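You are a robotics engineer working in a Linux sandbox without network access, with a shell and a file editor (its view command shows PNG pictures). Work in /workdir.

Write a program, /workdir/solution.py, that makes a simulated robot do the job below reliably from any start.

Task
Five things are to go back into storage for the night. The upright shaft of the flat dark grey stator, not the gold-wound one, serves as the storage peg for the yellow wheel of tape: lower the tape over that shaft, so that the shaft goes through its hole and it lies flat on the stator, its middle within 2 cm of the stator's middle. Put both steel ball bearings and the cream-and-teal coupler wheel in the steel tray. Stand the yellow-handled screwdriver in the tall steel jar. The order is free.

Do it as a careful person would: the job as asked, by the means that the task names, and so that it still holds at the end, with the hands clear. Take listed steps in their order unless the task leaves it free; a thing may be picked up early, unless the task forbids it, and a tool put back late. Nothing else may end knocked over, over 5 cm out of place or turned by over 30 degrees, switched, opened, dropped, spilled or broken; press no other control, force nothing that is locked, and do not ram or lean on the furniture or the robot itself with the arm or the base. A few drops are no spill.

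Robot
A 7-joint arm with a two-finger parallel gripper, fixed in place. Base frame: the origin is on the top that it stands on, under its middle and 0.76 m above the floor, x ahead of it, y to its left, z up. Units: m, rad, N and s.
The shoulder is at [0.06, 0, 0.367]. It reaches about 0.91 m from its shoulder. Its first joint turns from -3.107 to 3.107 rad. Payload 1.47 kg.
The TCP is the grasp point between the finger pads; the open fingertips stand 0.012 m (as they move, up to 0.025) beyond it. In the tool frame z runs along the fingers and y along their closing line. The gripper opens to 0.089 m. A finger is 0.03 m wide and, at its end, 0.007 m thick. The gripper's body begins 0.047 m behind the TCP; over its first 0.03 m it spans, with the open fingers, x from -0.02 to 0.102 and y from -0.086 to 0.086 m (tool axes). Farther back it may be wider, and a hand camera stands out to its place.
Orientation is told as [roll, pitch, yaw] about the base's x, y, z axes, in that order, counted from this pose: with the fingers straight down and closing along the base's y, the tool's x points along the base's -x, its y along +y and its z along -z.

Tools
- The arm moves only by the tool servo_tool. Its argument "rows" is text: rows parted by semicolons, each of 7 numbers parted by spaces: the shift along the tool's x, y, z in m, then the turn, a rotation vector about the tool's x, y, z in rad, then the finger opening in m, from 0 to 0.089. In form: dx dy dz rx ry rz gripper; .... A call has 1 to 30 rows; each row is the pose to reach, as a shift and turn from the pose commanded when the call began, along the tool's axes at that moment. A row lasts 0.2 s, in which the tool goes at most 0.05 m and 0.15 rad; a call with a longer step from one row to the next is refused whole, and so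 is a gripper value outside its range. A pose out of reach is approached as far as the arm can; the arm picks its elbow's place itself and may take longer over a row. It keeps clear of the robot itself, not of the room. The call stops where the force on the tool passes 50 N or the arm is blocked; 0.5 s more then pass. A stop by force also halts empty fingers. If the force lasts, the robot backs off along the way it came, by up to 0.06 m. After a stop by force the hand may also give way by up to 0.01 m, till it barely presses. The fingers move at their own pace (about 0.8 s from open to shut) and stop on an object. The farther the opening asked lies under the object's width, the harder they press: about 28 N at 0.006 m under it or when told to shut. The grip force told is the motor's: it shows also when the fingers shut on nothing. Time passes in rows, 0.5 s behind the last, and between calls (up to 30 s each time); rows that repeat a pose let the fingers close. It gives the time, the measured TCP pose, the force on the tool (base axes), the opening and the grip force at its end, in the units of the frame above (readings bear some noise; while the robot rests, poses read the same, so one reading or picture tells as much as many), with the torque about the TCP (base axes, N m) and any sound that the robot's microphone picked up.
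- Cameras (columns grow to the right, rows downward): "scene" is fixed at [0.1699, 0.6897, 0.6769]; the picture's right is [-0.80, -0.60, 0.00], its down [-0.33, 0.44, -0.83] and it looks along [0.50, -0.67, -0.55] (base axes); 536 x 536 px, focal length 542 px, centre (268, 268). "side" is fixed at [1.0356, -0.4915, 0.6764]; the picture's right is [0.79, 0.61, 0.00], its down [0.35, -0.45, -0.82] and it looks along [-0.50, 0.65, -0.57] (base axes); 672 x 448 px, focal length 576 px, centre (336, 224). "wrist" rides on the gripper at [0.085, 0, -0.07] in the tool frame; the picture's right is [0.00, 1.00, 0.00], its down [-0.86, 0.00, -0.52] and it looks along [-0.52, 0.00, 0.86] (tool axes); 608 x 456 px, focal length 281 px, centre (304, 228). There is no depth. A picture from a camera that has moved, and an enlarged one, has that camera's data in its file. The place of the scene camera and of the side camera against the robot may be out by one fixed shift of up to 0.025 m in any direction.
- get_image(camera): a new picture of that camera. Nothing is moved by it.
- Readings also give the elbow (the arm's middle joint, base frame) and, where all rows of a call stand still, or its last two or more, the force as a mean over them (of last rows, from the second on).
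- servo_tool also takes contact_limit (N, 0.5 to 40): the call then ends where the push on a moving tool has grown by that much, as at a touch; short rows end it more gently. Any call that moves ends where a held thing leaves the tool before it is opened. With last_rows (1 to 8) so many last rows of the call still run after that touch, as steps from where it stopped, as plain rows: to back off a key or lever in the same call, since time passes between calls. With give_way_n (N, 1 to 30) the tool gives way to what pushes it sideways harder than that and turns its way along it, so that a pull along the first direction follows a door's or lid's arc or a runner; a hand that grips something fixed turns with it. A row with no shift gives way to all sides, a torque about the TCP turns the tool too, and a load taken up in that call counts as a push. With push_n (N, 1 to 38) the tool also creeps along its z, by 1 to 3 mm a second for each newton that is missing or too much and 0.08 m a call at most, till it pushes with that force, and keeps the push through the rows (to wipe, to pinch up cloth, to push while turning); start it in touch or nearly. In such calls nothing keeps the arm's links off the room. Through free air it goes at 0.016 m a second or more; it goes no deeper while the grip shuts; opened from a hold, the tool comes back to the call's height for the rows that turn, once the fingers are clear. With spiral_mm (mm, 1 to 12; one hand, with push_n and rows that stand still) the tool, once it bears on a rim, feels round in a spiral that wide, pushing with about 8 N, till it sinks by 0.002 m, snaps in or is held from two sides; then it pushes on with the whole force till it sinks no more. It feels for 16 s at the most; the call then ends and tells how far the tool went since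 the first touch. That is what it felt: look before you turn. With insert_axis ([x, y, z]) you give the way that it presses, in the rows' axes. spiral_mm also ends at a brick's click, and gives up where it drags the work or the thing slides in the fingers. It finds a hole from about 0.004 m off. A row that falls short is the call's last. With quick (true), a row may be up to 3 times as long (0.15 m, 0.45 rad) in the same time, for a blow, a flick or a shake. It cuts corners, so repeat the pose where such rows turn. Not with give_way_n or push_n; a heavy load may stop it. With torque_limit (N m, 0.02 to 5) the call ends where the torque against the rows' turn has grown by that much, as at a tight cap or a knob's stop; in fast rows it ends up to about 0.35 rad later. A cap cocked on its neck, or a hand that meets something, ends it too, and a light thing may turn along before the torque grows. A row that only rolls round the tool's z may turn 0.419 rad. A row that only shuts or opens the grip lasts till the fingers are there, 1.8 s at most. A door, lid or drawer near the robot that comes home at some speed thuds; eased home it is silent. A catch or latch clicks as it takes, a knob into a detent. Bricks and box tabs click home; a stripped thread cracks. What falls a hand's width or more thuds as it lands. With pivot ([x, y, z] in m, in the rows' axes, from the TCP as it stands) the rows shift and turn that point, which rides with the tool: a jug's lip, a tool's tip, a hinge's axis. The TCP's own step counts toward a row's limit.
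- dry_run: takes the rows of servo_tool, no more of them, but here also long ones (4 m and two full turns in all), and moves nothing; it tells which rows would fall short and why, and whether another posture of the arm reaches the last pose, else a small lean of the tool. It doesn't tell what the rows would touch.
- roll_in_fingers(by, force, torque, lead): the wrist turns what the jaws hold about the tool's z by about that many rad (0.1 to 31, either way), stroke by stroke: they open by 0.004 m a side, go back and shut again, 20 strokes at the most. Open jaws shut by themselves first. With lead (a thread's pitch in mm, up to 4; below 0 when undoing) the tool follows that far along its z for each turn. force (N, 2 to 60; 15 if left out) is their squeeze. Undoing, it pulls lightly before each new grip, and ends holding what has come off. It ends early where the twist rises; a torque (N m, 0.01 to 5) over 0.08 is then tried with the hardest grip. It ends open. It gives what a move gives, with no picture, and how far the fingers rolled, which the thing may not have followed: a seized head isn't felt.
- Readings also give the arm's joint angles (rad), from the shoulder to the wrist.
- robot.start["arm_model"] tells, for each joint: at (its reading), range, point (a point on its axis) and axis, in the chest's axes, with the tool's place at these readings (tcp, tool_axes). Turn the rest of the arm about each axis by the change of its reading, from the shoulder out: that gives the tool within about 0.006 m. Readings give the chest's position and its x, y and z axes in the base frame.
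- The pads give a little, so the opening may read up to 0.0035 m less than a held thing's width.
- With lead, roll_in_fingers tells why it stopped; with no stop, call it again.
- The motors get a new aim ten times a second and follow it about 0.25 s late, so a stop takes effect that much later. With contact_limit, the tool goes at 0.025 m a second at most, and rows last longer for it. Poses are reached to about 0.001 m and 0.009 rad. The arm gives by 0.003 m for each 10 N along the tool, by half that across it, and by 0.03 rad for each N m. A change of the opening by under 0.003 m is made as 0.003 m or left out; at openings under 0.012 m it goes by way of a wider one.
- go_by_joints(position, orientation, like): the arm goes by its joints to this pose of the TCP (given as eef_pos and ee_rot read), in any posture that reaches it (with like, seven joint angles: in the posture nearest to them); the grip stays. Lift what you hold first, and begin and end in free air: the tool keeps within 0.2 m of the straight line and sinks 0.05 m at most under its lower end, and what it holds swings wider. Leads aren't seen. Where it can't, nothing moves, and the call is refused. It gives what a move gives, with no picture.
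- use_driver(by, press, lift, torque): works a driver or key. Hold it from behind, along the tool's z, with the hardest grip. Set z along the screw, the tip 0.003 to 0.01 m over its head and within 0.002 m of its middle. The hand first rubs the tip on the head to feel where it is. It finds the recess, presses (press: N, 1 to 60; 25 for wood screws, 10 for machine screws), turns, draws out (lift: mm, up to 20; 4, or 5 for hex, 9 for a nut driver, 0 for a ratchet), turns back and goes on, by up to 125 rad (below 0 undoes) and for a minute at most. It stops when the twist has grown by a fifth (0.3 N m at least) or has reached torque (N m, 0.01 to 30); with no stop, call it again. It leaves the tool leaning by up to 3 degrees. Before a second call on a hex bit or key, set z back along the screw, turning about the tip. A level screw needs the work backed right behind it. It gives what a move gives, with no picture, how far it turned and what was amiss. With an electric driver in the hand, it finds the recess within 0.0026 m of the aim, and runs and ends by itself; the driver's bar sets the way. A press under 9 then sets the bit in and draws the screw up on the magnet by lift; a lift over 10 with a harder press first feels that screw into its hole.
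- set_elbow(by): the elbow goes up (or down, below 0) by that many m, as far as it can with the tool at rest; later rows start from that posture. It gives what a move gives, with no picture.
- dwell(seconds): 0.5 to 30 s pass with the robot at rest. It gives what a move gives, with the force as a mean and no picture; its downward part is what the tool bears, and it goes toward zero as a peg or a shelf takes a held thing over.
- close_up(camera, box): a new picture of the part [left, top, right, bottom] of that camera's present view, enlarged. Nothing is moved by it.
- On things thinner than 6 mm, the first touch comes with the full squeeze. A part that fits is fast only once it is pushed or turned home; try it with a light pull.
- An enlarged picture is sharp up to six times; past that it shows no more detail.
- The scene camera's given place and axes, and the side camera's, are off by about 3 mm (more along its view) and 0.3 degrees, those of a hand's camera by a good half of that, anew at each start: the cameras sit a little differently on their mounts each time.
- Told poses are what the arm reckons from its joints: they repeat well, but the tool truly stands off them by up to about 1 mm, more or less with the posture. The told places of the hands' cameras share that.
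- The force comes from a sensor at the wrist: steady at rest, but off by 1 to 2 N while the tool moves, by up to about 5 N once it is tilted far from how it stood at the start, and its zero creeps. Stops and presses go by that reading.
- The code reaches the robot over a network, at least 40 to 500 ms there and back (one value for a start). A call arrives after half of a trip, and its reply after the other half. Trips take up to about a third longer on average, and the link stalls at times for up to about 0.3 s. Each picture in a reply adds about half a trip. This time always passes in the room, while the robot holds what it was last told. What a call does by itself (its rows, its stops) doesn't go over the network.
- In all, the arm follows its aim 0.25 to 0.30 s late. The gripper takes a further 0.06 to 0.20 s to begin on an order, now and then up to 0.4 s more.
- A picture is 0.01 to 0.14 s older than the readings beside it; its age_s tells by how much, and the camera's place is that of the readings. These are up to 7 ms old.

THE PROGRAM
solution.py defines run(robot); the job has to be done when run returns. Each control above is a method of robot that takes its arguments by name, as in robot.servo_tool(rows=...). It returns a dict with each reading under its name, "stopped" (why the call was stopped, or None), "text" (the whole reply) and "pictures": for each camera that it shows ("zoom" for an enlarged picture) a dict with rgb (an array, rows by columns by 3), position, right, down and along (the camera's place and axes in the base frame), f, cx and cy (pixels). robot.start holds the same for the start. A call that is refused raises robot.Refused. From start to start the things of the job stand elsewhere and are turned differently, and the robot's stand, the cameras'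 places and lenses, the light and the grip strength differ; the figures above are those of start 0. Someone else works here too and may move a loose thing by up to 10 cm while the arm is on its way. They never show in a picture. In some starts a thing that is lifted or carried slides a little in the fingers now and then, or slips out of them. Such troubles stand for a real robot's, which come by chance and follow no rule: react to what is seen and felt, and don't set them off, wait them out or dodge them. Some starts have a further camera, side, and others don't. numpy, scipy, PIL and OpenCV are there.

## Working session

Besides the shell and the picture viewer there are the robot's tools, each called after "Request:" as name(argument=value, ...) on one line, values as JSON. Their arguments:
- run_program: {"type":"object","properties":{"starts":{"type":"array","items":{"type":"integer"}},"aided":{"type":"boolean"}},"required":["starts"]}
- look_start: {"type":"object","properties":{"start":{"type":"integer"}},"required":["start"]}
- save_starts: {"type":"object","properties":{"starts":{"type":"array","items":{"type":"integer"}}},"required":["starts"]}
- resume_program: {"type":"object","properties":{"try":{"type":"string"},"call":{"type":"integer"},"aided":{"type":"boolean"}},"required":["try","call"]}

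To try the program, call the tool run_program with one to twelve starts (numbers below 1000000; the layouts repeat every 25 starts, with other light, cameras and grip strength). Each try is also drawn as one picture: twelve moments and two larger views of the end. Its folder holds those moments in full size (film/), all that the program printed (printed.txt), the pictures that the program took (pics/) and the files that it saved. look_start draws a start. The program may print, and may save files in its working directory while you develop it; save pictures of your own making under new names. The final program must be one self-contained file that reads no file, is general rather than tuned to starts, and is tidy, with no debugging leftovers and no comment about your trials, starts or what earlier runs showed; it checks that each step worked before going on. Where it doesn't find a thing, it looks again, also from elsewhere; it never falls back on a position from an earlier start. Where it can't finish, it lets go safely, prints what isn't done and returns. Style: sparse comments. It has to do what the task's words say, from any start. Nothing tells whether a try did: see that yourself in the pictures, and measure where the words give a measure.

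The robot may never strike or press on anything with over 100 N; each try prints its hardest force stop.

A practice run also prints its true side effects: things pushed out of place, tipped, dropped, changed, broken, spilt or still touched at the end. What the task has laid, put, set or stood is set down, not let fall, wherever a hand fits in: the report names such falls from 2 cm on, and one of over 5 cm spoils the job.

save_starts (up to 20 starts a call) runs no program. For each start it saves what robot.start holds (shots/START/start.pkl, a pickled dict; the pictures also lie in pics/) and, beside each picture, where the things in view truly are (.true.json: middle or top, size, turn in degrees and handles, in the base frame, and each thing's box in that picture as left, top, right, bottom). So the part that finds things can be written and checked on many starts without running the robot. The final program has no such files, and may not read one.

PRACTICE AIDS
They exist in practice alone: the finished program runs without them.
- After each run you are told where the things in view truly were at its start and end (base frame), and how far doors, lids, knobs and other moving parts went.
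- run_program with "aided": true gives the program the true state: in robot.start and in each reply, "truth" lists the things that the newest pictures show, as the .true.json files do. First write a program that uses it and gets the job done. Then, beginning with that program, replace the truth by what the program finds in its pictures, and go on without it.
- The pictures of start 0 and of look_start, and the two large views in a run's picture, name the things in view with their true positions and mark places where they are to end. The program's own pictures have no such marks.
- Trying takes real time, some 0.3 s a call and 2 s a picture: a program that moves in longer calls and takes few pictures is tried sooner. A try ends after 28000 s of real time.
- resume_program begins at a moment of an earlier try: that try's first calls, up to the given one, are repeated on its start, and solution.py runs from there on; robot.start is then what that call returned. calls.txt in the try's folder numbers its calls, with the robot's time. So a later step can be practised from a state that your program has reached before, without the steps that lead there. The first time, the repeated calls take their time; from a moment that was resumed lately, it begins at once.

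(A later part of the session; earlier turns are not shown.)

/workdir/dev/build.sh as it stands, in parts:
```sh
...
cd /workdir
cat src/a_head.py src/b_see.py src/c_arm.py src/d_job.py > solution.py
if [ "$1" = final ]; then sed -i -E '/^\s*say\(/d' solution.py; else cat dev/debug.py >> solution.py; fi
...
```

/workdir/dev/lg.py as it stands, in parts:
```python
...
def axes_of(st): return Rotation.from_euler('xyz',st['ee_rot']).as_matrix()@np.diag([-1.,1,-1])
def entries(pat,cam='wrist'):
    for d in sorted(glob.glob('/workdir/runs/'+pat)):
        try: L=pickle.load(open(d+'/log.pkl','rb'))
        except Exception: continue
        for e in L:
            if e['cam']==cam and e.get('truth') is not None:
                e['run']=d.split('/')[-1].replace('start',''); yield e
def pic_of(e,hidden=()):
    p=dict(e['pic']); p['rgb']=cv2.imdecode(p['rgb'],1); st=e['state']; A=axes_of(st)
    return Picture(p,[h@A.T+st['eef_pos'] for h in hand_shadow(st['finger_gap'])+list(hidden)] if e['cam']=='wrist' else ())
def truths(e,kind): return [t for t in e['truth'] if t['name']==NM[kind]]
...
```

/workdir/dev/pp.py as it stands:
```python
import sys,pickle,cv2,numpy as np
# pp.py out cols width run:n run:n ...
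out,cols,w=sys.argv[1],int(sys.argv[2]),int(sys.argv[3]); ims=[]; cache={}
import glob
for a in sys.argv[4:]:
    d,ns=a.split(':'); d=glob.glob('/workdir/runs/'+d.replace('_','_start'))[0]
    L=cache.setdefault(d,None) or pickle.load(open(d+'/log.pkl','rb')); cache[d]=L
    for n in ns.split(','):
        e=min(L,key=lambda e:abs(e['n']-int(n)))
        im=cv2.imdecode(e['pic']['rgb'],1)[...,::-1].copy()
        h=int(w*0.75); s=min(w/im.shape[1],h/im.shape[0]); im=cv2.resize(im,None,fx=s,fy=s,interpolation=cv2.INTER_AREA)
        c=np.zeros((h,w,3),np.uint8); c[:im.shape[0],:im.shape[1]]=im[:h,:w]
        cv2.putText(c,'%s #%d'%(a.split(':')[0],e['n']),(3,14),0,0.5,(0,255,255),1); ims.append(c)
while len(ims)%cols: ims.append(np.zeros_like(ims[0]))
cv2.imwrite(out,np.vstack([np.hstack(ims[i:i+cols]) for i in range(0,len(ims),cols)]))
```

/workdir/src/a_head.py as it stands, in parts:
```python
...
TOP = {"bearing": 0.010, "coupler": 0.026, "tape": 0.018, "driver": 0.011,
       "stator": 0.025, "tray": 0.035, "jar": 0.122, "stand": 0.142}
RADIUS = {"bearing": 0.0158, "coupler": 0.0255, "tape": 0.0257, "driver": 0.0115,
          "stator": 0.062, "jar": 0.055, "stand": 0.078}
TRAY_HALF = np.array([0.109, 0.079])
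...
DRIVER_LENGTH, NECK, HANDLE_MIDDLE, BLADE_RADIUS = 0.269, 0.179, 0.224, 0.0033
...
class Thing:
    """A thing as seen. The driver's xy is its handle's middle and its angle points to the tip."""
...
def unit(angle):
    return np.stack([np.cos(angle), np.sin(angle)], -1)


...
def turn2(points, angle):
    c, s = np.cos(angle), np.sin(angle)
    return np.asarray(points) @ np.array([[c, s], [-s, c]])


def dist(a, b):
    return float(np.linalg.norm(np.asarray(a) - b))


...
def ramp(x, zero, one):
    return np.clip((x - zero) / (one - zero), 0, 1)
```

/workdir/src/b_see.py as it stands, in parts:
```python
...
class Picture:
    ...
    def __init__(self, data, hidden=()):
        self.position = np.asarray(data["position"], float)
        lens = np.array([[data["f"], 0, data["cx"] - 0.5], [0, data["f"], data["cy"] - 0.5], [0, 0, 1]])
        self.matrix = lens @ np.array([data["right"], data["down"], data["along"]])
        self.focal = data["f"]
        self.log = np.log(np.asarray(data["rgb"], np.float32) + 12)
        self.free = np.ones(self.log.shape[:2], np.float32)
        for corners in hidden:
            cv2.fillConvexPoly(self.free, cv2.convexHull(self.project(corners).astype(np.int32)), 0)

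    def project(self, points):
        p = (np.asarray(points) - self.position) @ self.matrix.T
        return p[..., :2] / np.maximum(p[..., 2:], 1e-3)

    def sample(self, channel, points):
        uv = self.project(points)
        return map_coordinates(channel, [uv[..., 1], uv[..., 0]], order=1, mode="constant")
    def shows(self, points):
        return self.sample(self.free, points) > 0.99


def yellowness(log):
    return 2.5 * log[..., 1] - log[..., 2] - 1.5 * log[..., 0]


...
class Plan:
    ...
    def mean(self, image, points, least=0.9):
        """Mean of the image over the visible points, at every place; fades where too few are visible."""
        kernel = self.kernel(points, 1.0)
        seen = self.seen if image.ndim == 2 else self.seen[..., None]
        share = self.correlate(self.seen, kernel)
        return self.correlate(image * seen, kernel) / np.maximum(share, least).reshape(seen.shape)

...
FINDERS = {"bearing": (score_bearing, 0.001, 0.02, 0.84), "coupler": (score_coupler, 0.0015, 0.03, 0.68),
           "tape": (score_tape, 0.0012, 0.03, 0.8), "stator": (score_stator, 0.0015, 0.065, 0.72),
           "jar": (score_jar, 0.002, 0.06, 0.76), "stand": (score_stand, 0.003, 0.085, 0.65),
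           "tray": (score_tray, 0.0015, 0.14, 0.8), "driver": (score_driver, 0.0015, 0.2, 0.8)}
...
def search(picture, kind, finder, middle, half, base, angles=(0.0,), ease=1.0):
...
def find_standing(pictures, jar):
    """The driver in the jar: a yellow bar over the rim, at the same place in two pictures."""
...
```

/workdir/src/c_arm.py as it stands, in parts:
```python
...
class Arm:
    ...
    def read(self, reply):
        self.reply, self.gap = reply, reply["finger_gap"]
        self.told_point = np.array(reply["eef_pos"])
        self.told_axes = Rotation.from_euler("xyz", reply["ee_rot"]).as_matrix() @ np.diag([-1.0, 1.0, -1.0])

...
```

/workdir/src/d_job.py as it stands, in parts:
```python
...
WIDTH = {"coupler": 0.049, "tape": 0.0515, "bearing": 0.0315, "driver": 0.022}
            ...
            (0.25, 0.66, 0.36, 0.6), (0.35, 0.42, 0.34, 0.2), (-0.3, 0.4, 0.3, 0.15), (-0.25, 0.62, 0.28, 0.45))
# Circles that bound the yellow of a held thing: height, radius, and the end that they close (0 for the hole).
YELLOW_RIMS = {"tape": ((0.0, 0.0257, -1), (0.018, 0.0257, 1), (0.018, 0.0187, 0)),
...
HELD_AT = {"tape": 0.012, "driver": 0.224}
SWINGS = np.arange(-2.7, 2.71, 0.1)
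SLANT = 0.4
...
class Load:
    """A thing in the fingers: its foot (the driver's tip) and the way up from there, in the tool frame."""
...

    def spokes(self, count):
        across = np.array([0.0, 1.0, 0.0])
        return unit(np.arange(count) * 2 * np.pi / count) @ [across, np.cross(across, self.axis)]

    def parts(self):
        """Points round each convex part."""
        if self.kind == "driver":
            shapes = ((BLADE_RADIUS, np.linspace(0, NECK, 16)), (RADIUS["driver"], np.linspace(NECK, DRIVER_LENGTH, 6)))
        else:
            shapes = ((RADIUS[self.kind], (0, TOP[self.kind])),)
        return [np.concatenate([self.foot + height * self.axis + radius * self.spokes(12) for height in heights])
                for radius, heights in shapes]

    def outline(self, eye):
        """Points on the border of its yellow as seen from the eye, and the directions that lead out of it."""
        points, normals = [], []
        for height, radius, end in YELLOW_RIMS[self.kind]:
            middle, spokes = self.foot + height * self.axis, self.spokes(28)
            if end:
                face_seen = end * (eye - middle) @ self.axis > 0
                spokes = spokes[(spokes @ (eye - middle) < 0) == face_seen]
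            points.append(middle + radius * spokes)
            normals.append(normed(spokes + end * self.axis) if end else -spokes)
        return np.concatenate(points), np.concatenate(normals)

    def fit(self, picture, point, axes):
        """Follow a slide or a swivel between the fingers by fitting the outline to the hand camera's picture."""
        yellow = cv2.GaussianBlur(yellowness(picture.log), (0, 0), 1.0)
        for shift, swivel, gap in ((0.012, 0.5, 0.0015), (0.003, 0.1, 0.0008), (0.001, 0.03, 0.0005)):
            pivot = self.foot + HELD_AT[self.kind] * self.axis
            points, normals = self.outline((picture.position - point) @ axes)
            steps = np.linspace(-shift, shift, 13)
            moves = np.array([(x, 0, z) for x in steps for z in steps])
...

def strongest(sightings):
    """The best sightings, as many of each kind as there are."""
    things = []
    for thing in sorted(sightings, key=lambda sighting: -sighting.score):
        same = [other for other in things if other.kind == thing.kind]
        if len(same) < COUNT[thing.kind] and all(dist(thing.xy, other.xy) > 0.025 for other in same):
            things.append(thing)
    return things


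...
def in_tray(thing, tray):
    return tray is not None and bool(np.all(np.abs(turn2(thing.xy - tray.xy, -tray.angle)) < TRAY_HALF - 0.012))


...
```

View /workdir/v/a.png

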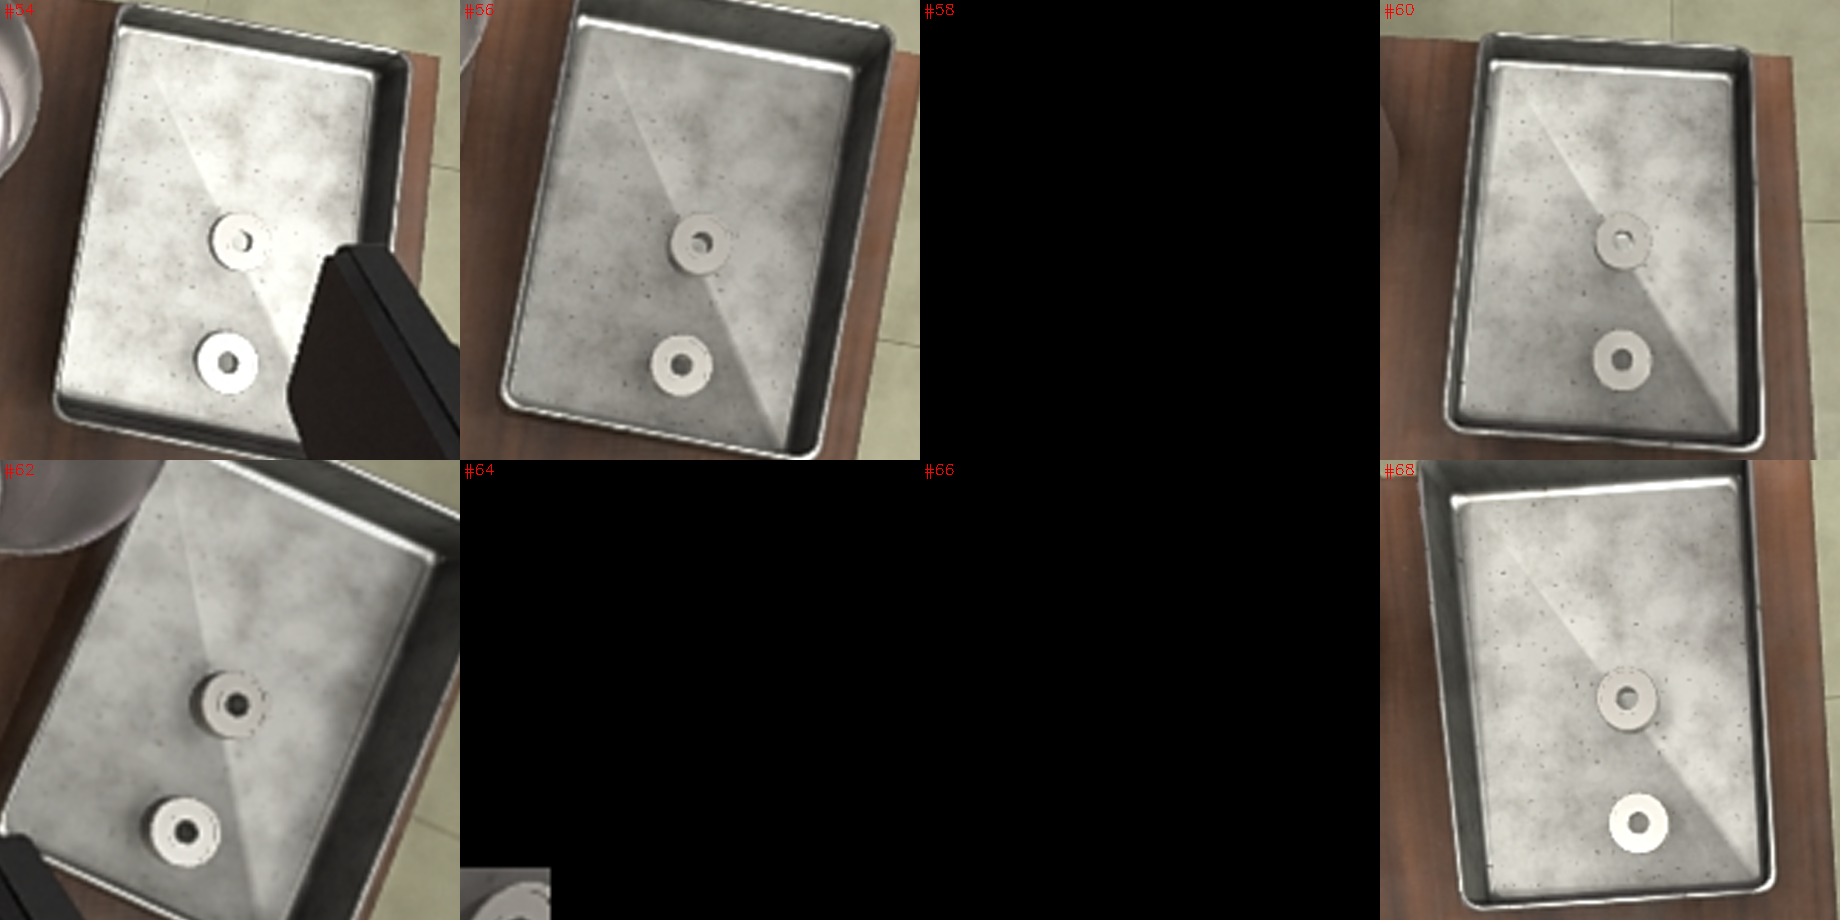

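View /workdir/v/b.png

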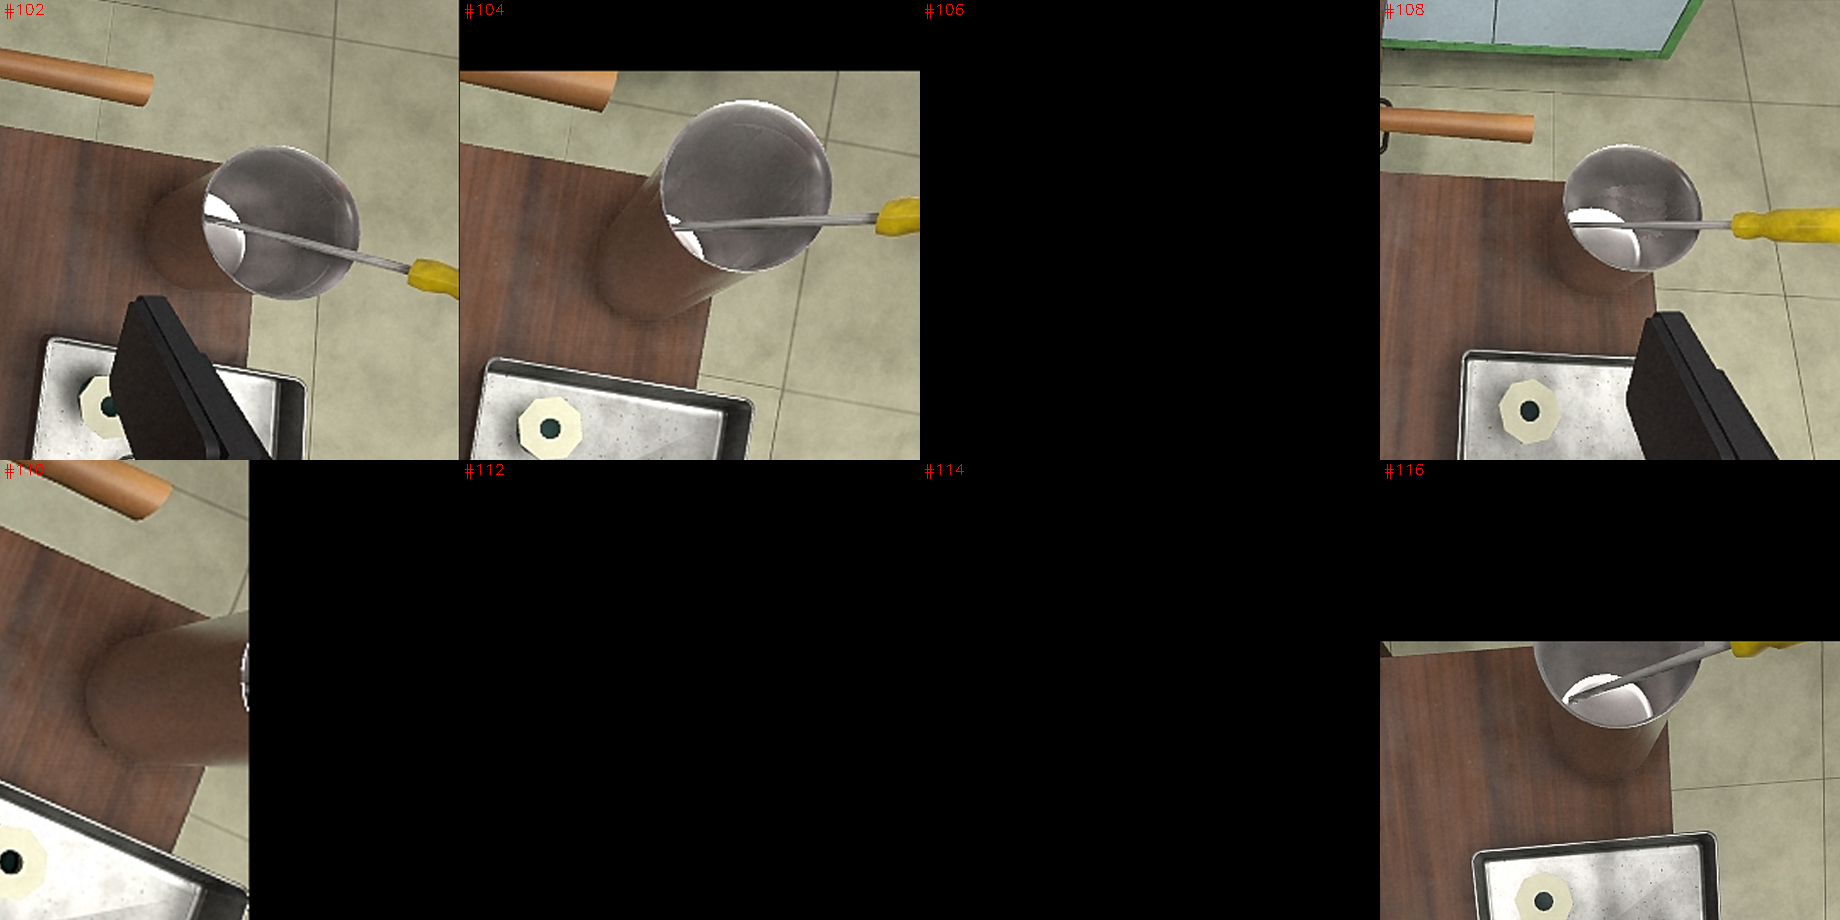

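```bash
cd /workdir/dev; cat > t7.py <<'EOF'
from lg import *
from collections import defaultdict
rng=np.random.default_rng(0)
def best(P,kind,xy,base):
    r=search(P,kind,FINDERS[kind],np.array(xy),0.012,base,ease=0.1)
    return r[0].score if r else 0
pos=defaultdict(list); neg=defaultdict(list)
for e in entries(sys.argv[1]):
    if e['state']['eef_pos'][2]<0.25 or e['state']['finger_gap']<0.08: continue
    tr=truths(e,'tray')
    if not tr: continue
    tray=Thing('tray',np.array(tr[0]['centre'][:2]),np.radians(tr[0]['yaw']+90)); P=pic_of(e)
    ins=[(k,np.array(t['centre'])) for k in ('bearing','coupler') for t in truths(e,k) if in_tray(Thing(k,np.array(t['centre'][:2])),tray)]
    for k,c in ins:
        if P.shows(c[None])[0]: pos[(e['run'],k,tuple(c[:2].round(2).tolist()))].append(round(best(P,k,c[:2],0.004),2))
    for _ in range(2):
        xy=tray.xy+turn2(rng.uniform(-1,1,2)*(TRAY_HALF-0.03),tray.angle)
        if all(dist(xy,c[:2])>0.045 for k,c in ins) and P.shows(np.r_[xy,0][None])[0]:
            for k in ('bearing','coupler'): neg[k].append(best(P,k,xy,0.004))
for k,v in pos.items(): print(k,v[:10])
for k,v in neg.items(): print(k,len(v),np.sort(v)[-8:].round(2))
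EOF
python3 t7.py '01[12]*'; cat > t8.py <<'EOF'
from lg import *
es=[e for e in entries('012_start8') if e['n']>=102]
jar=Thing('jar',np.array([0.5857,-0.6549]))
Ps=[pic_of(e) for e in es]
for e,P in zip(es,Ps): print(e['n'],find_standing([P,P],jar))
EOF
python3 t8.py; python3 pp.py ../v/a.png 3 608 012_8:102,104,108
```

```text
('011_1', 'coupler', (0.7, -0.02)) [0.51, 0.99, 0.99, 0.56, 0.99, 0.99, 0.99, 0.6, 0.99, 0.99]
('011_1', 'bearing', (0.75, 0.03)) [0.41, 0.96, 0.39, 0.96, 0.91, 0.45, 0.96, 0.42, 0.96, 0.93]
('011_1', 'bearing', (0.78, -0.01)) [0.87, 0.92, 0.85, 0.89, 0.85, 0.92, 0.85, 0.9, 0.86, 0.92]
('011_2', 'coupler', (0.78, -0.03)) [0.99, 0.99, 0.99, 0.99, 0.99, 0.99]
('011_2', 'bearing', (0.85, -0.01)) [0.9, 0.95, 0.86, 0.95, 0, 0.95]
('011_2', 'bearing', (0.83, -0.06)) [0.97, 0.97]
('011_7', 'coupler', (0.76, -0.05)) [0.98, 0.99, 0.66, 0.98, 0.99, 0.64, 0.77, 0.99, 0.62, 0.99]
('011_7', 'bearing', (0.82, -0.02)) [0.71, 0.74, 0.77, 0.75, 0.76, 0.68, 0.71, 0.75, 0.75, 0.73]
('012_10', 'bearing', (0.77, -0.01)) [0.94, 0.97, 0.92, 0.97, 0.96, 0.98, 0.82, 0.97, 0.93, 0.97]
('012_10', 'bearing', (0.83, -0.0)) [0.56, 0.62, 0.5, 0.5, 0.66, 0.29, 0.31, 0.32, 0, 0.53]
('012_10', 'coupler', (0.84, 0.03)) [0.44, 0.95, 0.71, 0.76, 0.85, 0.45, 0.96, 0.72, 0.75, 0.85]
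('012_11', 'bearing', (0.76, -0.03)) [0.94, 0.98, 0.93, 0.98, 0.94, 0.98, 0.93, 0.98, 0.98, 0.98]
('012_11', 'bearing', (0.78, 0.02)) [0.78, 0.97, 0.81, 0.97, 0.73, 0.98, 0.98, 0.98, 0, 0.98]
('012_11', 'coupler', (0.84, -0.03)) [0.91, 0.99, 0.91, 0.99, 0.99, 0.99, 0.91, 0.99, 0.99, 0]
('012_12', 'bearing', (0.38, -0.47)) [0.44, 0.34, 0.84, 0.9, 0.89, 0.91, 0.56, 0.33, 0.67, 0.79]
('012_12', 'bearing', (0.39, -0.53)) [0.76, 0.29, 0.4, 0.96, 0.31, 0.62, 0.95, 0.6, 0.33, 0.39]
('012_12', 'coupler', (0.46, -0.52)) [0.31, 0.41, 0.39, 0.95, 0.32, 0.42, 0.36, 0.84, 0.29, 0.32]
('012_13', 'bearing', (0.78, -0.03)) [0.98, 0.55, 0.98, 0.58, 0.98, 0.55, 0.98, 0.98, 0.99, 0.39]
('012_13', 'bearing', (0.83, 0.0)) [0.91, 0.97, 0.92, 0.97, 0.92, 0.97, 0.97, 0.98, 0.98, 0]
('012_13', 'coupler', (0.87, -0.06)) [0.98, 0.99, 0.98, 0.99, 0.99, 0.99, 0.99, 0.98, 0.99, 0.99]
('012_8', 'bearing', (0.46, -0.48)) [0.52, 0.98, 0.98, 0.55, 0.97, 0.5, 0.98, 0.98, 0.98, 0.95]
('012_8', 'bearing', (0.41, -0.53)) [0.97, 0.97, 0.97, 0.98, 0.78, 0.56, 0.96, 0.98, 0.69, 0.61]
('012_8', 'coupler', (0.52, -0.5)) [0.4, 0.84, 0.41, 0.84, 0.77, 0.69, 0.4, 0.4, 0.83, 0.81]
('012_9', 'bearing', (0.76, 0.02)) [0.87, 0.98, 0.86, 0.98, 0.82, 0.98, 0.87, 0.98, 0.98, 0.99]
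('012_9', 'bearing', (0.76, -0.04)) [0.79, 0.98, 0.74, 0.98, 0.82, 0.98, 0.98, 0.99, 0.79, 0.98]
('012_9', 'coupler', (0.83, -0.0)) [0.88, 0.99, 0.88, 0.99, 0.99, 0.99, 0, 0.99, 0.99, 0.99]
bearing 196 [0.25 0.25 0.26 0.26 0.27 0.27 0.29 0.34]
coupler 196 [0.26 0.26 0.27 0.27 0.27 0.28 0.28 0.29]
102 []
104 []
106 []
108 [Thing(kind='driver', xy=array([ 0.50489127, -0.66287794]), angle=np.float64(6.381592653589793), score=np.float32(1.0), base=np.float64(0.21444396800772167))]
110 []
112 []
114 []
116 []
```

View /workdir/v/a.png

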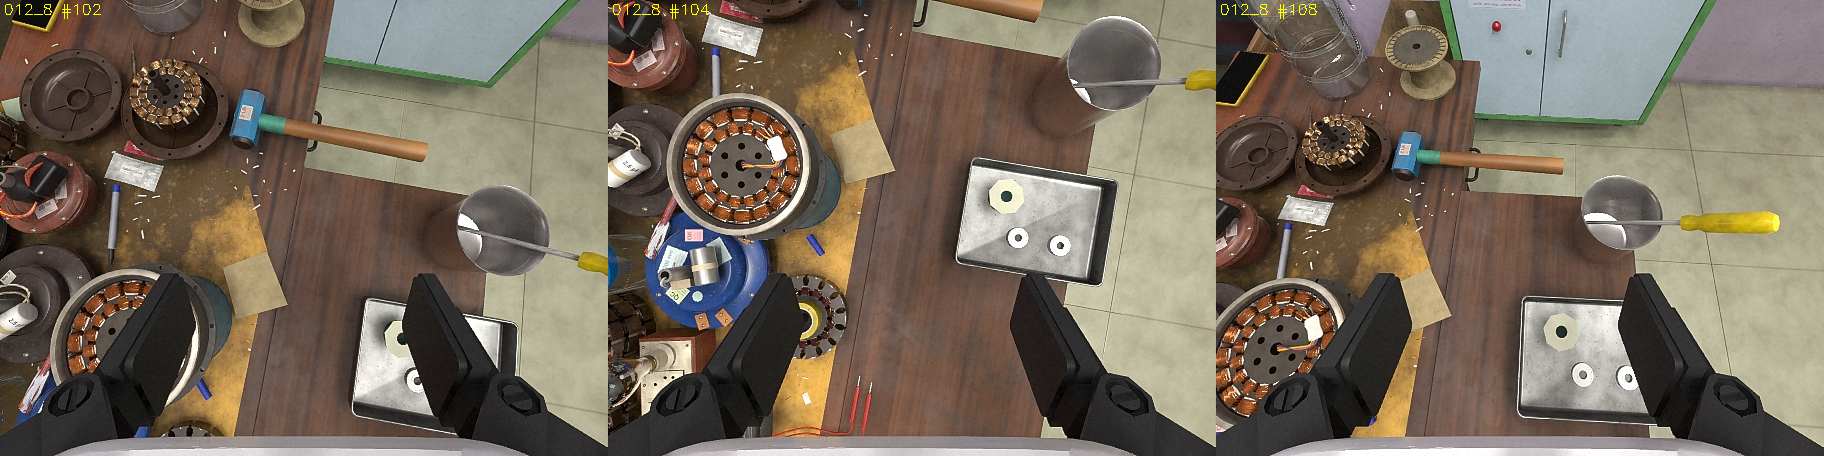

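```bash
cd /workdir/dev; cat > t9.py <<'EOF'
from lg import *
from collections import defaultdict
neg=defaultdict(list); st=defaultdict(list)
for i,e in enumerate(entries(sys.argv[1])):
    if e['state']['eef_pos'][2]<0.25 or e['state']['finger_gap']<0.08: continue
    P=pic_of(e)
    if e['n']<25:
        for t in [t for t in e['truth'] if t['name']=='blue pipe stand']:
            r=search(P,'stand',FINDERS['stand'],np.array(t['centre'][:2]),0.02,0,ease=0.1)
            st[e['run']].append(round(r[0].score,2) if r else 0)
    tr=truths(e,'tray')
    if not tr or i%2: continue
    tray=Thing('tray',np.array(tr[0]['centre'][:2]),np.radians(tr[0]['yaw']+90))
    for k in ('bearing','coupler'):
        for t in search(P,k,FINDERS[k],tray.xy,0.12,0.004,ease=0.4):
            if in_tray(t,tray) and all(dist(t.xy,u['centre'][:2])>0.01 for u in truths(e,k)):
                near=[(kk,round(dist(t.xy,u['centre'][:2]),3)) for kk in ('bearing','coupler') for u in truths(e,kk) if dist(t.xy,u['centre'][:2])<0.04]
                neg[k].append((round(t.score,2),e['run'],e['n'],near,turn2(t.xy-tray.xy,-tray.angle).round(3).tolist()))
for k,v in neg.items():
    print(k,len(v))
    for x in sorted(v)[-8:]: print('  ',x)
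for k,v in st.items(): print(k,v)
EOF
python3 t9.py '01[12]*'; python3 pp.py ../v/a.png 4 480 012_12:4,6,8,10,12,14,16,18
```

```text
bearing 94
   (0.41, '012_9', 112, [], [-0.044, -0.032])
   (0.42, '012_11', 81, [], [-0.088, 0.055])
   (0.42, '012_9', 108, [], [0.095, 0.053])
   (0.45, '012_10', 58, [], [-0.09, -0.054])
   (0.45, '012_13', 124, [('bearing', 0.034)], [-0.018, -0.028])
   (0.46, '012_10', 115, [], [-0.09, -0.054])
   (0.46, '012_10', 149, [], [-0.09, -0.054])
   (0.51, '011_2', 111, [], [-0.086, 0.059])
coupler 126
   (0.35, '012_9', 42, [], [0.001, -0.06])
   (0.36, '011_2', 8, [], [0.084, -0.051])
   (0.36, '012_12', 169, [], [0.054, -0.059])
   (0.36, '012_9', 24, [], [0.001, -0.059])
   (0.38, '012_10', 88, [('bearing', 0.039)], [-0.017, -0.046])
   (0.38, '012_8', 108, [('coupler', 0.034)], [-0.078, 0.047])
   (0.39, '012_10', 88, [('coupler', 0.036)], [-0.029, 0.048])
   (0.43, '012_9', 57, [('coupler', 0.031)], [0.017, 0.009])
011_1 [0.61, 0.88, 0.25, 0.6, 0.89]
011_2 [1.03, 1.03, 0, 1.03, 1.02]
011_7 [0.97, 1.07, 0, 0.98, 1.07]
012_10 [0.7, 0.98, 0.08, 0.73, 0.97, 0.08]
012_11 [1.05, 1.04, 0, 1.06, 1.03]
012_12 [0, 0, 0, 0, 0.3, 0.51, 0, 0]
012_13 [1.03, 0.75, 0, 1.03, 0.77, 0]
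012_8 [0.8, 1.05, 0, 0.88, 1.05]
012_9 [1.02, 1.04, 0, 1.02, 1.05]
```

View /workdir/v/a.png

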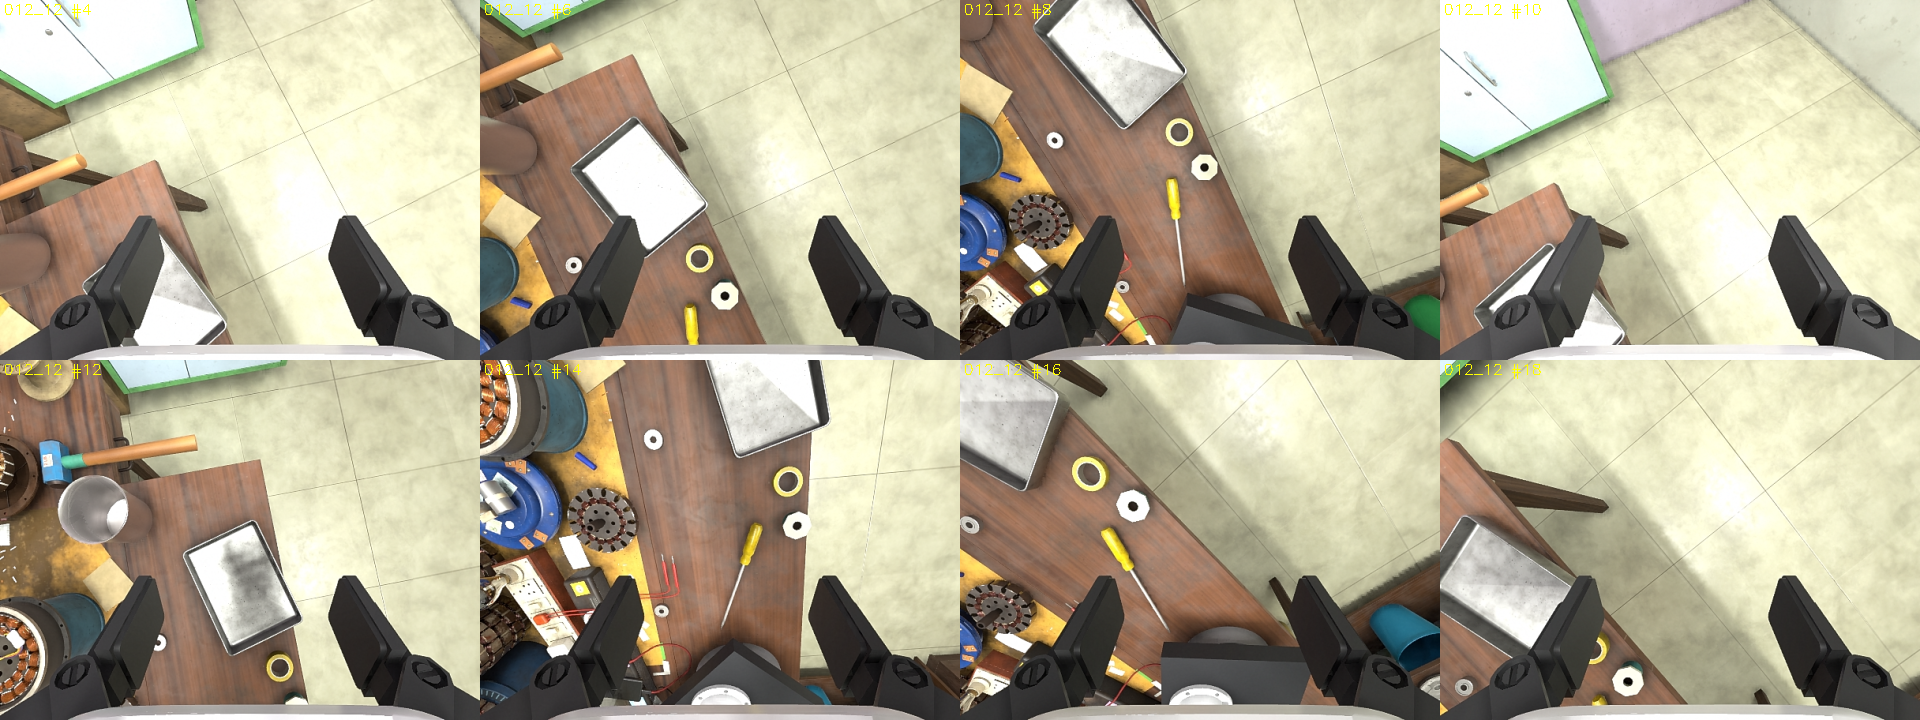

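```bash
cd /workdir/dev; cat > t4.py <<'EOF'
from lg import *
import time
PROFILE=((0.179,0.007),(0.183,0.0092),(0.235,0.0113),(0.26,0.0112),(0.269,0.0078))
def fit(L,P,point,axes,lo,hi,shifts,prior):
    pivot=L.foot+HANDLE_MIDDLE*L.axis
    handle=np.concatenate([L.foot+h*L.axis+r*L.spokes(16) for h,r in PROFILE])-pivot
    yellow=yellowness(P.log)
    peak=np.percentile(yellow[170:330,270:338],90)
    y=(ramp(yellow,lo*peak,hi*peak)-0.5)[:,240:368].astype(np.float32)
    res=[]
    for a in np.arange(-0.3,1.1,0.02):
        R=Rotation.from_rotvec([0,a,0]); H=R.apply(handle)+pivot
        for s in shifts:
            c=P.project((H+s[0]*R.apply(L.axis)+[0,s[1],0])@axes.T+point)-[240,0]
            m=cv2.fillConvexPoly(np.zeros(y.shape,np.uint8),cv2.convexHull(c.round().astype(np.int32)),1)
            res.append((cv2.mean(y,m)[0]*cv2.countNonZero(m)-prior*abs(s[0]),a,s[0],s[1]))
    return max(res),peak
rows=[]
for e in entries(sys.argv[1]):
    st=e['state']; A=axes_of(st); p0=np.array(st['eef_pos'])
    for t in truths(e,'driver'):
        loc=(np.array(t['centre'])-p0)@A
        if abs(st['finger_gap']-WIDTH['driver'])>0.002 or abs(loc[1])>0.012 or np.linalg.norm(loc)>0.13: continue
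        if loc[2]<0.035: continue
        L=Load('driver',np.array([-0.2045,0,0.1164]),np.array([0.9071,0,-0.4208]),None)
        pv=L.foot+HANDLE_MIDDLE*L.axis
        true=np.degrees(np.arctan2(loc[2]-pv[2],pv[0]-loc[0])-np.arctan2(0.4208,0.9071))
        P=pic_of(e); out=[]
        for lo,hi,sh,pr in ((0.3,0.6,[(0,y) for y in (-.0015,0,.0015)],0),(0.15,0.45,[(0,y) for y in (-.0015,0,.0015)],0),(0.15,0.45,[(x,y) for x in (-.008,-.004,0,.004,.008) for y in (-.0015,0,.0015)],20000)):
            t0=time.time(); (sc,a,s0,s1),pk=fit(L,P,p0,A,lo,hi,sh,pr); dt=time.time()-t0
            out.append('%5.1f (%4.0f %2.0f %4.1f)'%(np.degrees(a)-true,sc,s0*1000,s1*1000))
        print(e['run'],e['n'],'true %5.1f len %.0f pk %.2f'%(true,dist(loc,pv)*1000,pk),' | '.join(out))
print(dt)
EOF
python3 t4.py '01*'
```

```text
011_1 120 true  -0.9 len 89 pk 1.24   4.4 (1484  0  0.0) |   4.4 (2306  0  0.0) |  -0.2 (2330 -4  0.0)
011_1 141 true   0.1 len 88 pk 1.24   2.2 (1621  0  0.0) |   1.0 (2520  0  0.0) |   1.0 (2520  0  0.0)
011_1 161 true  -0.0 len 88 pk 1.25   2.3 (1628  0  0.0) |   2.3 (2490  0  0.0) |   2.3 (2490  0  0.0)
011_1 164 true   2.4 len 90 pk 1.28   4.5 (1767  0 -1.5) |   4.5 (2161  0 -1.5) |   4.5 (2161  0 -1.5)
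011_1 167 true   1.9 len 90 pk 1.73   3.9 (1961  0  0.0) |   3.9 (2182  0  0.0) |   6.1 (2225  4  0.0)
011_2 95 true  -0.1 len 88 pk 1.36   1.2 (1565  0  1.5) |   0.1 (2467  0  1.5) |   0.1 (2467  0  1.5)
011_2 98 true   0.1 len 88 pk 1.42   2.2 (1652  0  1.5) |   2.2 (2300  0  1.5) |   2.2 (2300  0  1.5)
011_2 101 true   0.0 len 87 pk 1.77   1.1 (1574  0  1.5) |   1.1 (1983  0  1.5) |   1.1 (1983  0  1.5)
011_7 117 true  -0.2 len 90 pk 1.23   0.2 (1586  0  1.5) |   0.2 (2518  0  1.5) |   0.2 (2518  0  1.5)
011_7 120 true   0.1 len 89 pk 1.36   1.1 (1588  0  1.5) |  -0.1 (2251  0  1.5) |  -0.1 (2251  0  1.5)
011_7 123 true   0.3 len 89 pk 1.64   0.8 (1799  0  1.5) |   0.8 (2095  0  1.5) |   4.3 (2112  4  1.5)
012_10 131 true  -0.7 len 90 pk 1.22   0.7 (1265  0  0.0) |   0.7 (2204  0  0.0) |   0.7 (2204  0  0.0)
012_10 134 true  -0.6 len 89 pk 1.38   1.7 (1740  0 -1.5) |   1.7 (2382  0 -1.5) |   1.7 (2382  0 -1.5)
012_10 137 true  -0.8 len 90 pk 1.71   3.1 (1995  0  0.0) |   2.0 (2271  0  0.0) |   6.6 (2323  4  0.0)
012_11 87 true  -0.3 len 88 pk 1.19   1.5 (1740  0  1.5) |   0.3 (2570  0  1.5) |   0.3 (2570  0  1.5)
012_11 90 true  -0.1 len 88 pk 1.34   2.3 (1444  0  0.0) |   1.2 (2148  0  0.0) |   1.2 (2148  0  0.0)
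012_11 93 true   0.1 len 88 pk 1.81   2.2 (1363  0  1.5) |   2.2 (1776  0  0.0) |   2.2 (1776  0  0.0)
012_12 138 true  -0.1 len 91 pk 1.35   2.4 ( 498  0  1.5) |   1.2 (1261  0  1.5) |   1.2 (1261  0  1.5)
012_12 141 true  13.8 len 91 pk 1.40   2.2 (1199  0  1.5) |   2.2 (1379  0  1.5) |   2.2 (1379  0  1.5)
012_12 144 true  13.8 len 90 pk 1.32   2.3 ( 887  0  1.5) |   1.1 (1170  0  1.5) |   1.1 (1170  0  1.5)
012_12 148 true  18.6 len 90 pk 1.12   0.8 ( 538  0  1.5) |   0.8 ( 853  0  1.5) |   0.8 ( 853  0  1.5)
012_12 175 true  -0.7 len 90 pk 1.37   3.0 ( 690  0  1.5) |   3.0 (1607  0  1.5) |   3.0 (1607  0  1.5)
012_12 178 true  18.0 len 90 pk 1.38   0.3 (1163  0  1.5) |   1.5 (1365  0  1.5) |   1.5 (1365  0  1.5)
012_12 181 true  17.8 len 91 pk 1.26   2.8 ( 709  0  1.5) |   2.8 (1046  0  1.5) |   2.8 (1046  0  1.5)
012_12 185 true  18.9 len 90 pk 1.16   0.6 ( 577  0  1.5) |   0.6 ( 918  0  1.5) |   0.6 ( 918  0  1.5)
012_12 213 true  -0.1 len 90 pk 1.39   1.2 ( 592  0  1.5) |   1.2 (1335  0  1.5) |   1.2 (1335  0  1.5)
012_12 216 true  22.9 len 90 pk 1.33  -0.0 ( 975  0  1.5) |  -0.0 (1199  0  1.5) |  -0.0 (1199  0  1.5)
012_12 219 true  23.3 len 89 pk 1.28  -2.7 ( 709  0  1.5) |  -2.7 (1006  0  1.5) |  -2.7 (1006  0  1.5)
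012_12 223 true  24.2 len 89 pk 1.22  -2.4 ( 710  0  1.5) |  -2.4 ( 983  0  1.5) |  -2.4 ( 983  0  1.5)
012_12 250 true  -6.4 len 89 pk 1.48   1.8 (1079  0  1.5) |   1.8 (1934  0  1.5) |   1.8 (1934  0  1.5)
012_12 253 true  15.6 len 88 pk 1.36   1.5 (1098  0  1.5) |   2.7 (1289  0  1.5) |   2.7 (1289  0  1.5)
012_12 256 true  15.1 len 89 pk 1.31   4.4 ( 742  0  1.5) |   4.4 (1044  0  1.5) |   3.3 (1055 -4  1.5)
012_12 260 true  16.7 len 88 pk 1.18   2.8 ( 618  0  1.5) |   1.7 ( 925  0  1.5) |   1.7 ( 925  0  1.5)
012_13 110 true  -0.5 len 89 pk 1.14   2.8 ( 749  0  1.5) |   1.7 (1497  0  1.5) |   1.7 (1497  0  1.5)
012_13 113 true  -0.8 len 89 pk 1.30   5.4 (1565  0  0.0) |   4.3 (2155  0  0.0) |   4.3 (2155  0  0.0)
012_13 116 true  -0.5 len 91 pk 1.67   5.1 (1702  0  0.0) |   5.1 (2056  0  0.0) |   7.4 (2057  4  0.0)
012_8 88 true   0.1 len 88 pk 1.24   1.0 (1399  0 -1.5) |  -0.1 (2366  0 -1.5) |  -0.1 (2366  0 -1.5)
012_8 91 true   4.4 len 88 pk 1.39   1.3 (1834  0 -1.5) |   0.1 (2057  0 -1.5) |   0.1 (2057  0 -1.5)
012_8 94 true   4.4 len 89 pk 1.39   1.4 (1568  0 -1.5) |   1.4 (1890  0 -1.5) |   1.4 (1890  0 -1.5)
012_9 90 true  -0.2 len 84 pk 1.27   4.8 ( 576  0 -1.5) |   2.5 (1123  0 -1.5) |   2.5 (1123  0 -1.5)
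012_9 93 true  -0.5 len 85 pk 1.39   3.9 (1020  0 -1.5) |   2.8 (1670  0 -1.5) |   2.8 (1670  0 -1.5)
012_9 96 true  -0.6 len 86 pk 1.80   6.3 (1391  0 -1.5) |   4.0 (1763  0 -1.5) |   7.5 (1779  4 -1.5)
0.060271263122558594
```

```bash
cd /workdir; python3 - <<'EOF'
p='src/d_job.py'; s=open(p).read()
a=s.index("# Circles that bound the yellow"); b=s.index("SWINGS =")
s=s[:a]+'''# The driver's handle: distance from the tip and radius.
HANDLE = ((0.184, 0.009), (0.235, 0.0113), (0.259, 0.0112), (0.268, 0.0078))
'''+s[b:]
a=s.index("    def spokes(self, count):"); b=s.index("def strongest(sightings)")
s=s[:a]+'''    def parts(self):
        """Points round each convex part."""
        if self.kind == "driver":
            shapes = ([(height, BLADE_RADIUS) for height in np.linspace(0, NECK, 16)], HANDLE)
        else:
            shapes = ([(0, RADIUS[self.kind]), (TOP[self.kind], RADIUS[self.kind])],)
        across = np.array([0.0, 1.0, 0.0])
        spokes = unit(np.arange(16) * np.pi / 8) @ [across, np.cross(across, self.axis)]
        return [np.concatenate([self.foot + height * self.axis + radius * spokes for height, radius in shape])
                for shape in shapes]

    def follow_swivel(self, picture, point, axes):
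        """The driver can swivel between the pads: fit its handle to the yellow in the picture; gives the change."""
        yellow = ramp(yellowness(picture.log), 0.2, 0.6) - 0.5
        pivot = self.foot + HANDLE_MIDDLE * self.axis
        handle = self.parts()[1] - pivot

        def cover(angle):
            corners = (Rotation.from_rotvec([0, angle, 0]).apply(handle) + pivot) @ axes.T + point
            return max(yellow[picture.mask(corners + aside * axes[:, 1])].sum() for aside in (-0.0015, 0, 0.0015))

        angle = max(np.arange(-1.0, 1.0, 0.02), key=cover)
        self.axis = Rotation.from_rotvec([0, angle, 0]).apply(self.axis)
        self.foot = pivot - HANDLE_MIDDLE * self.axis
        return abs(angle)


'''+s[b:]
open(p,'w').write(s)
p='src/b_see.py'; s=open(p).read()
s=s.replace('''        for corners in hidden:
            cv2.fillConvexPoly(self.free, cv2.convexHull(self.project(corners).astype(np.int32)), 0)

''','''        for corners in hidden:
            self.free[self.mask(corners)] = 0

    def mask(self, corners):
        """The pixels that a convex body covers."""
        hull = cv2.convexHull(self.project(corners).round().astype(np.int32))
        return cv2.fillConvexPoly(np.zeros(self.free.shape, np.uint8), hull, 1) > 0

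''')
open(p,'w').write(s)
EOF
cd dev; cat > t4.py <<'EOF'
from lg import *
import time
errs=[]
for e in entries(sys.argv[1]):
    st=e['state']; A=axes_of(st); p0=np.array(st['eef_pos'])
    for t in truths(e,'driver'):
        loc=(np.array(t['centre'])-p0)@A
        if abs(st['finger_gap']-WIDTH['driver'])>0.002 or abs(loc[1])>0.012 or np.linalg.norm(loc)>0.13 or loc[2]<0.035 or p0[2]<0.06: continue
        L=Load('driver',np.array([-0.2045,0,0.1164]),np.array([0.9071,0,-0.4208]),None)
        pv=L.foot+HANDLE_MIDDLE*L.axis
        true=np.arctan2(loc[2]-pv[2],pv[0]-loc[0])
        t0=time.time(); L.follow_swivel(pic_of(e),p0,A); dt=time.time()-t0
        err=np.degrees(np.arctan2(-L.axis[2],L.axis[0])-true); errs.append(err)
        print('%s:%d %.0f %.1f'%(e['run'],e['n'],np.degrees(true)-24.9,err),end=' | ')
print('\n',dt,np.mean(errs),np.std(errs))
EOF
python3 t4.py '01*'
```

```text
011_1:164 2 3.4 | 011_1:167 2 2.7 | 011_2:98 0 1.0 | 011_2:101 0 -0.0 | 011_7:120 0 -1.2 | 011_7:123 0 -0.3 | 012_10:134 -1 0.6 | 012_10:137 -1 0.8 | 012_11:90 -0 0.1 | 012_11:93 0 1.0 | 012_12:141 14 1.1 | 012_12:144 14 1.1 | 012_12:148 19 0.8 | 012_12:178 18 1.5 | 012_12:181 18 2.8 | 012_12:185 19 0.6 | 012_12:216 23 -2.3 | 012_12:219 23 -2.7 | 012_12:223 24 -3.6 | 012_12:253 16 2.7 | 012_12:256 15 3.3 | 012_12:260 17 1.7 | 012_13:113 -1 4.3 | 012_13:116 -1 3.9 | 012_8:91 4 -1.0 | 012_8:94 4 0.2 | 012_9:93 -1 1.6 | 012_9:96 -1 4.0 | 
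 0.06554198265075684 0.9993431896804379 1.9665989227535987
```

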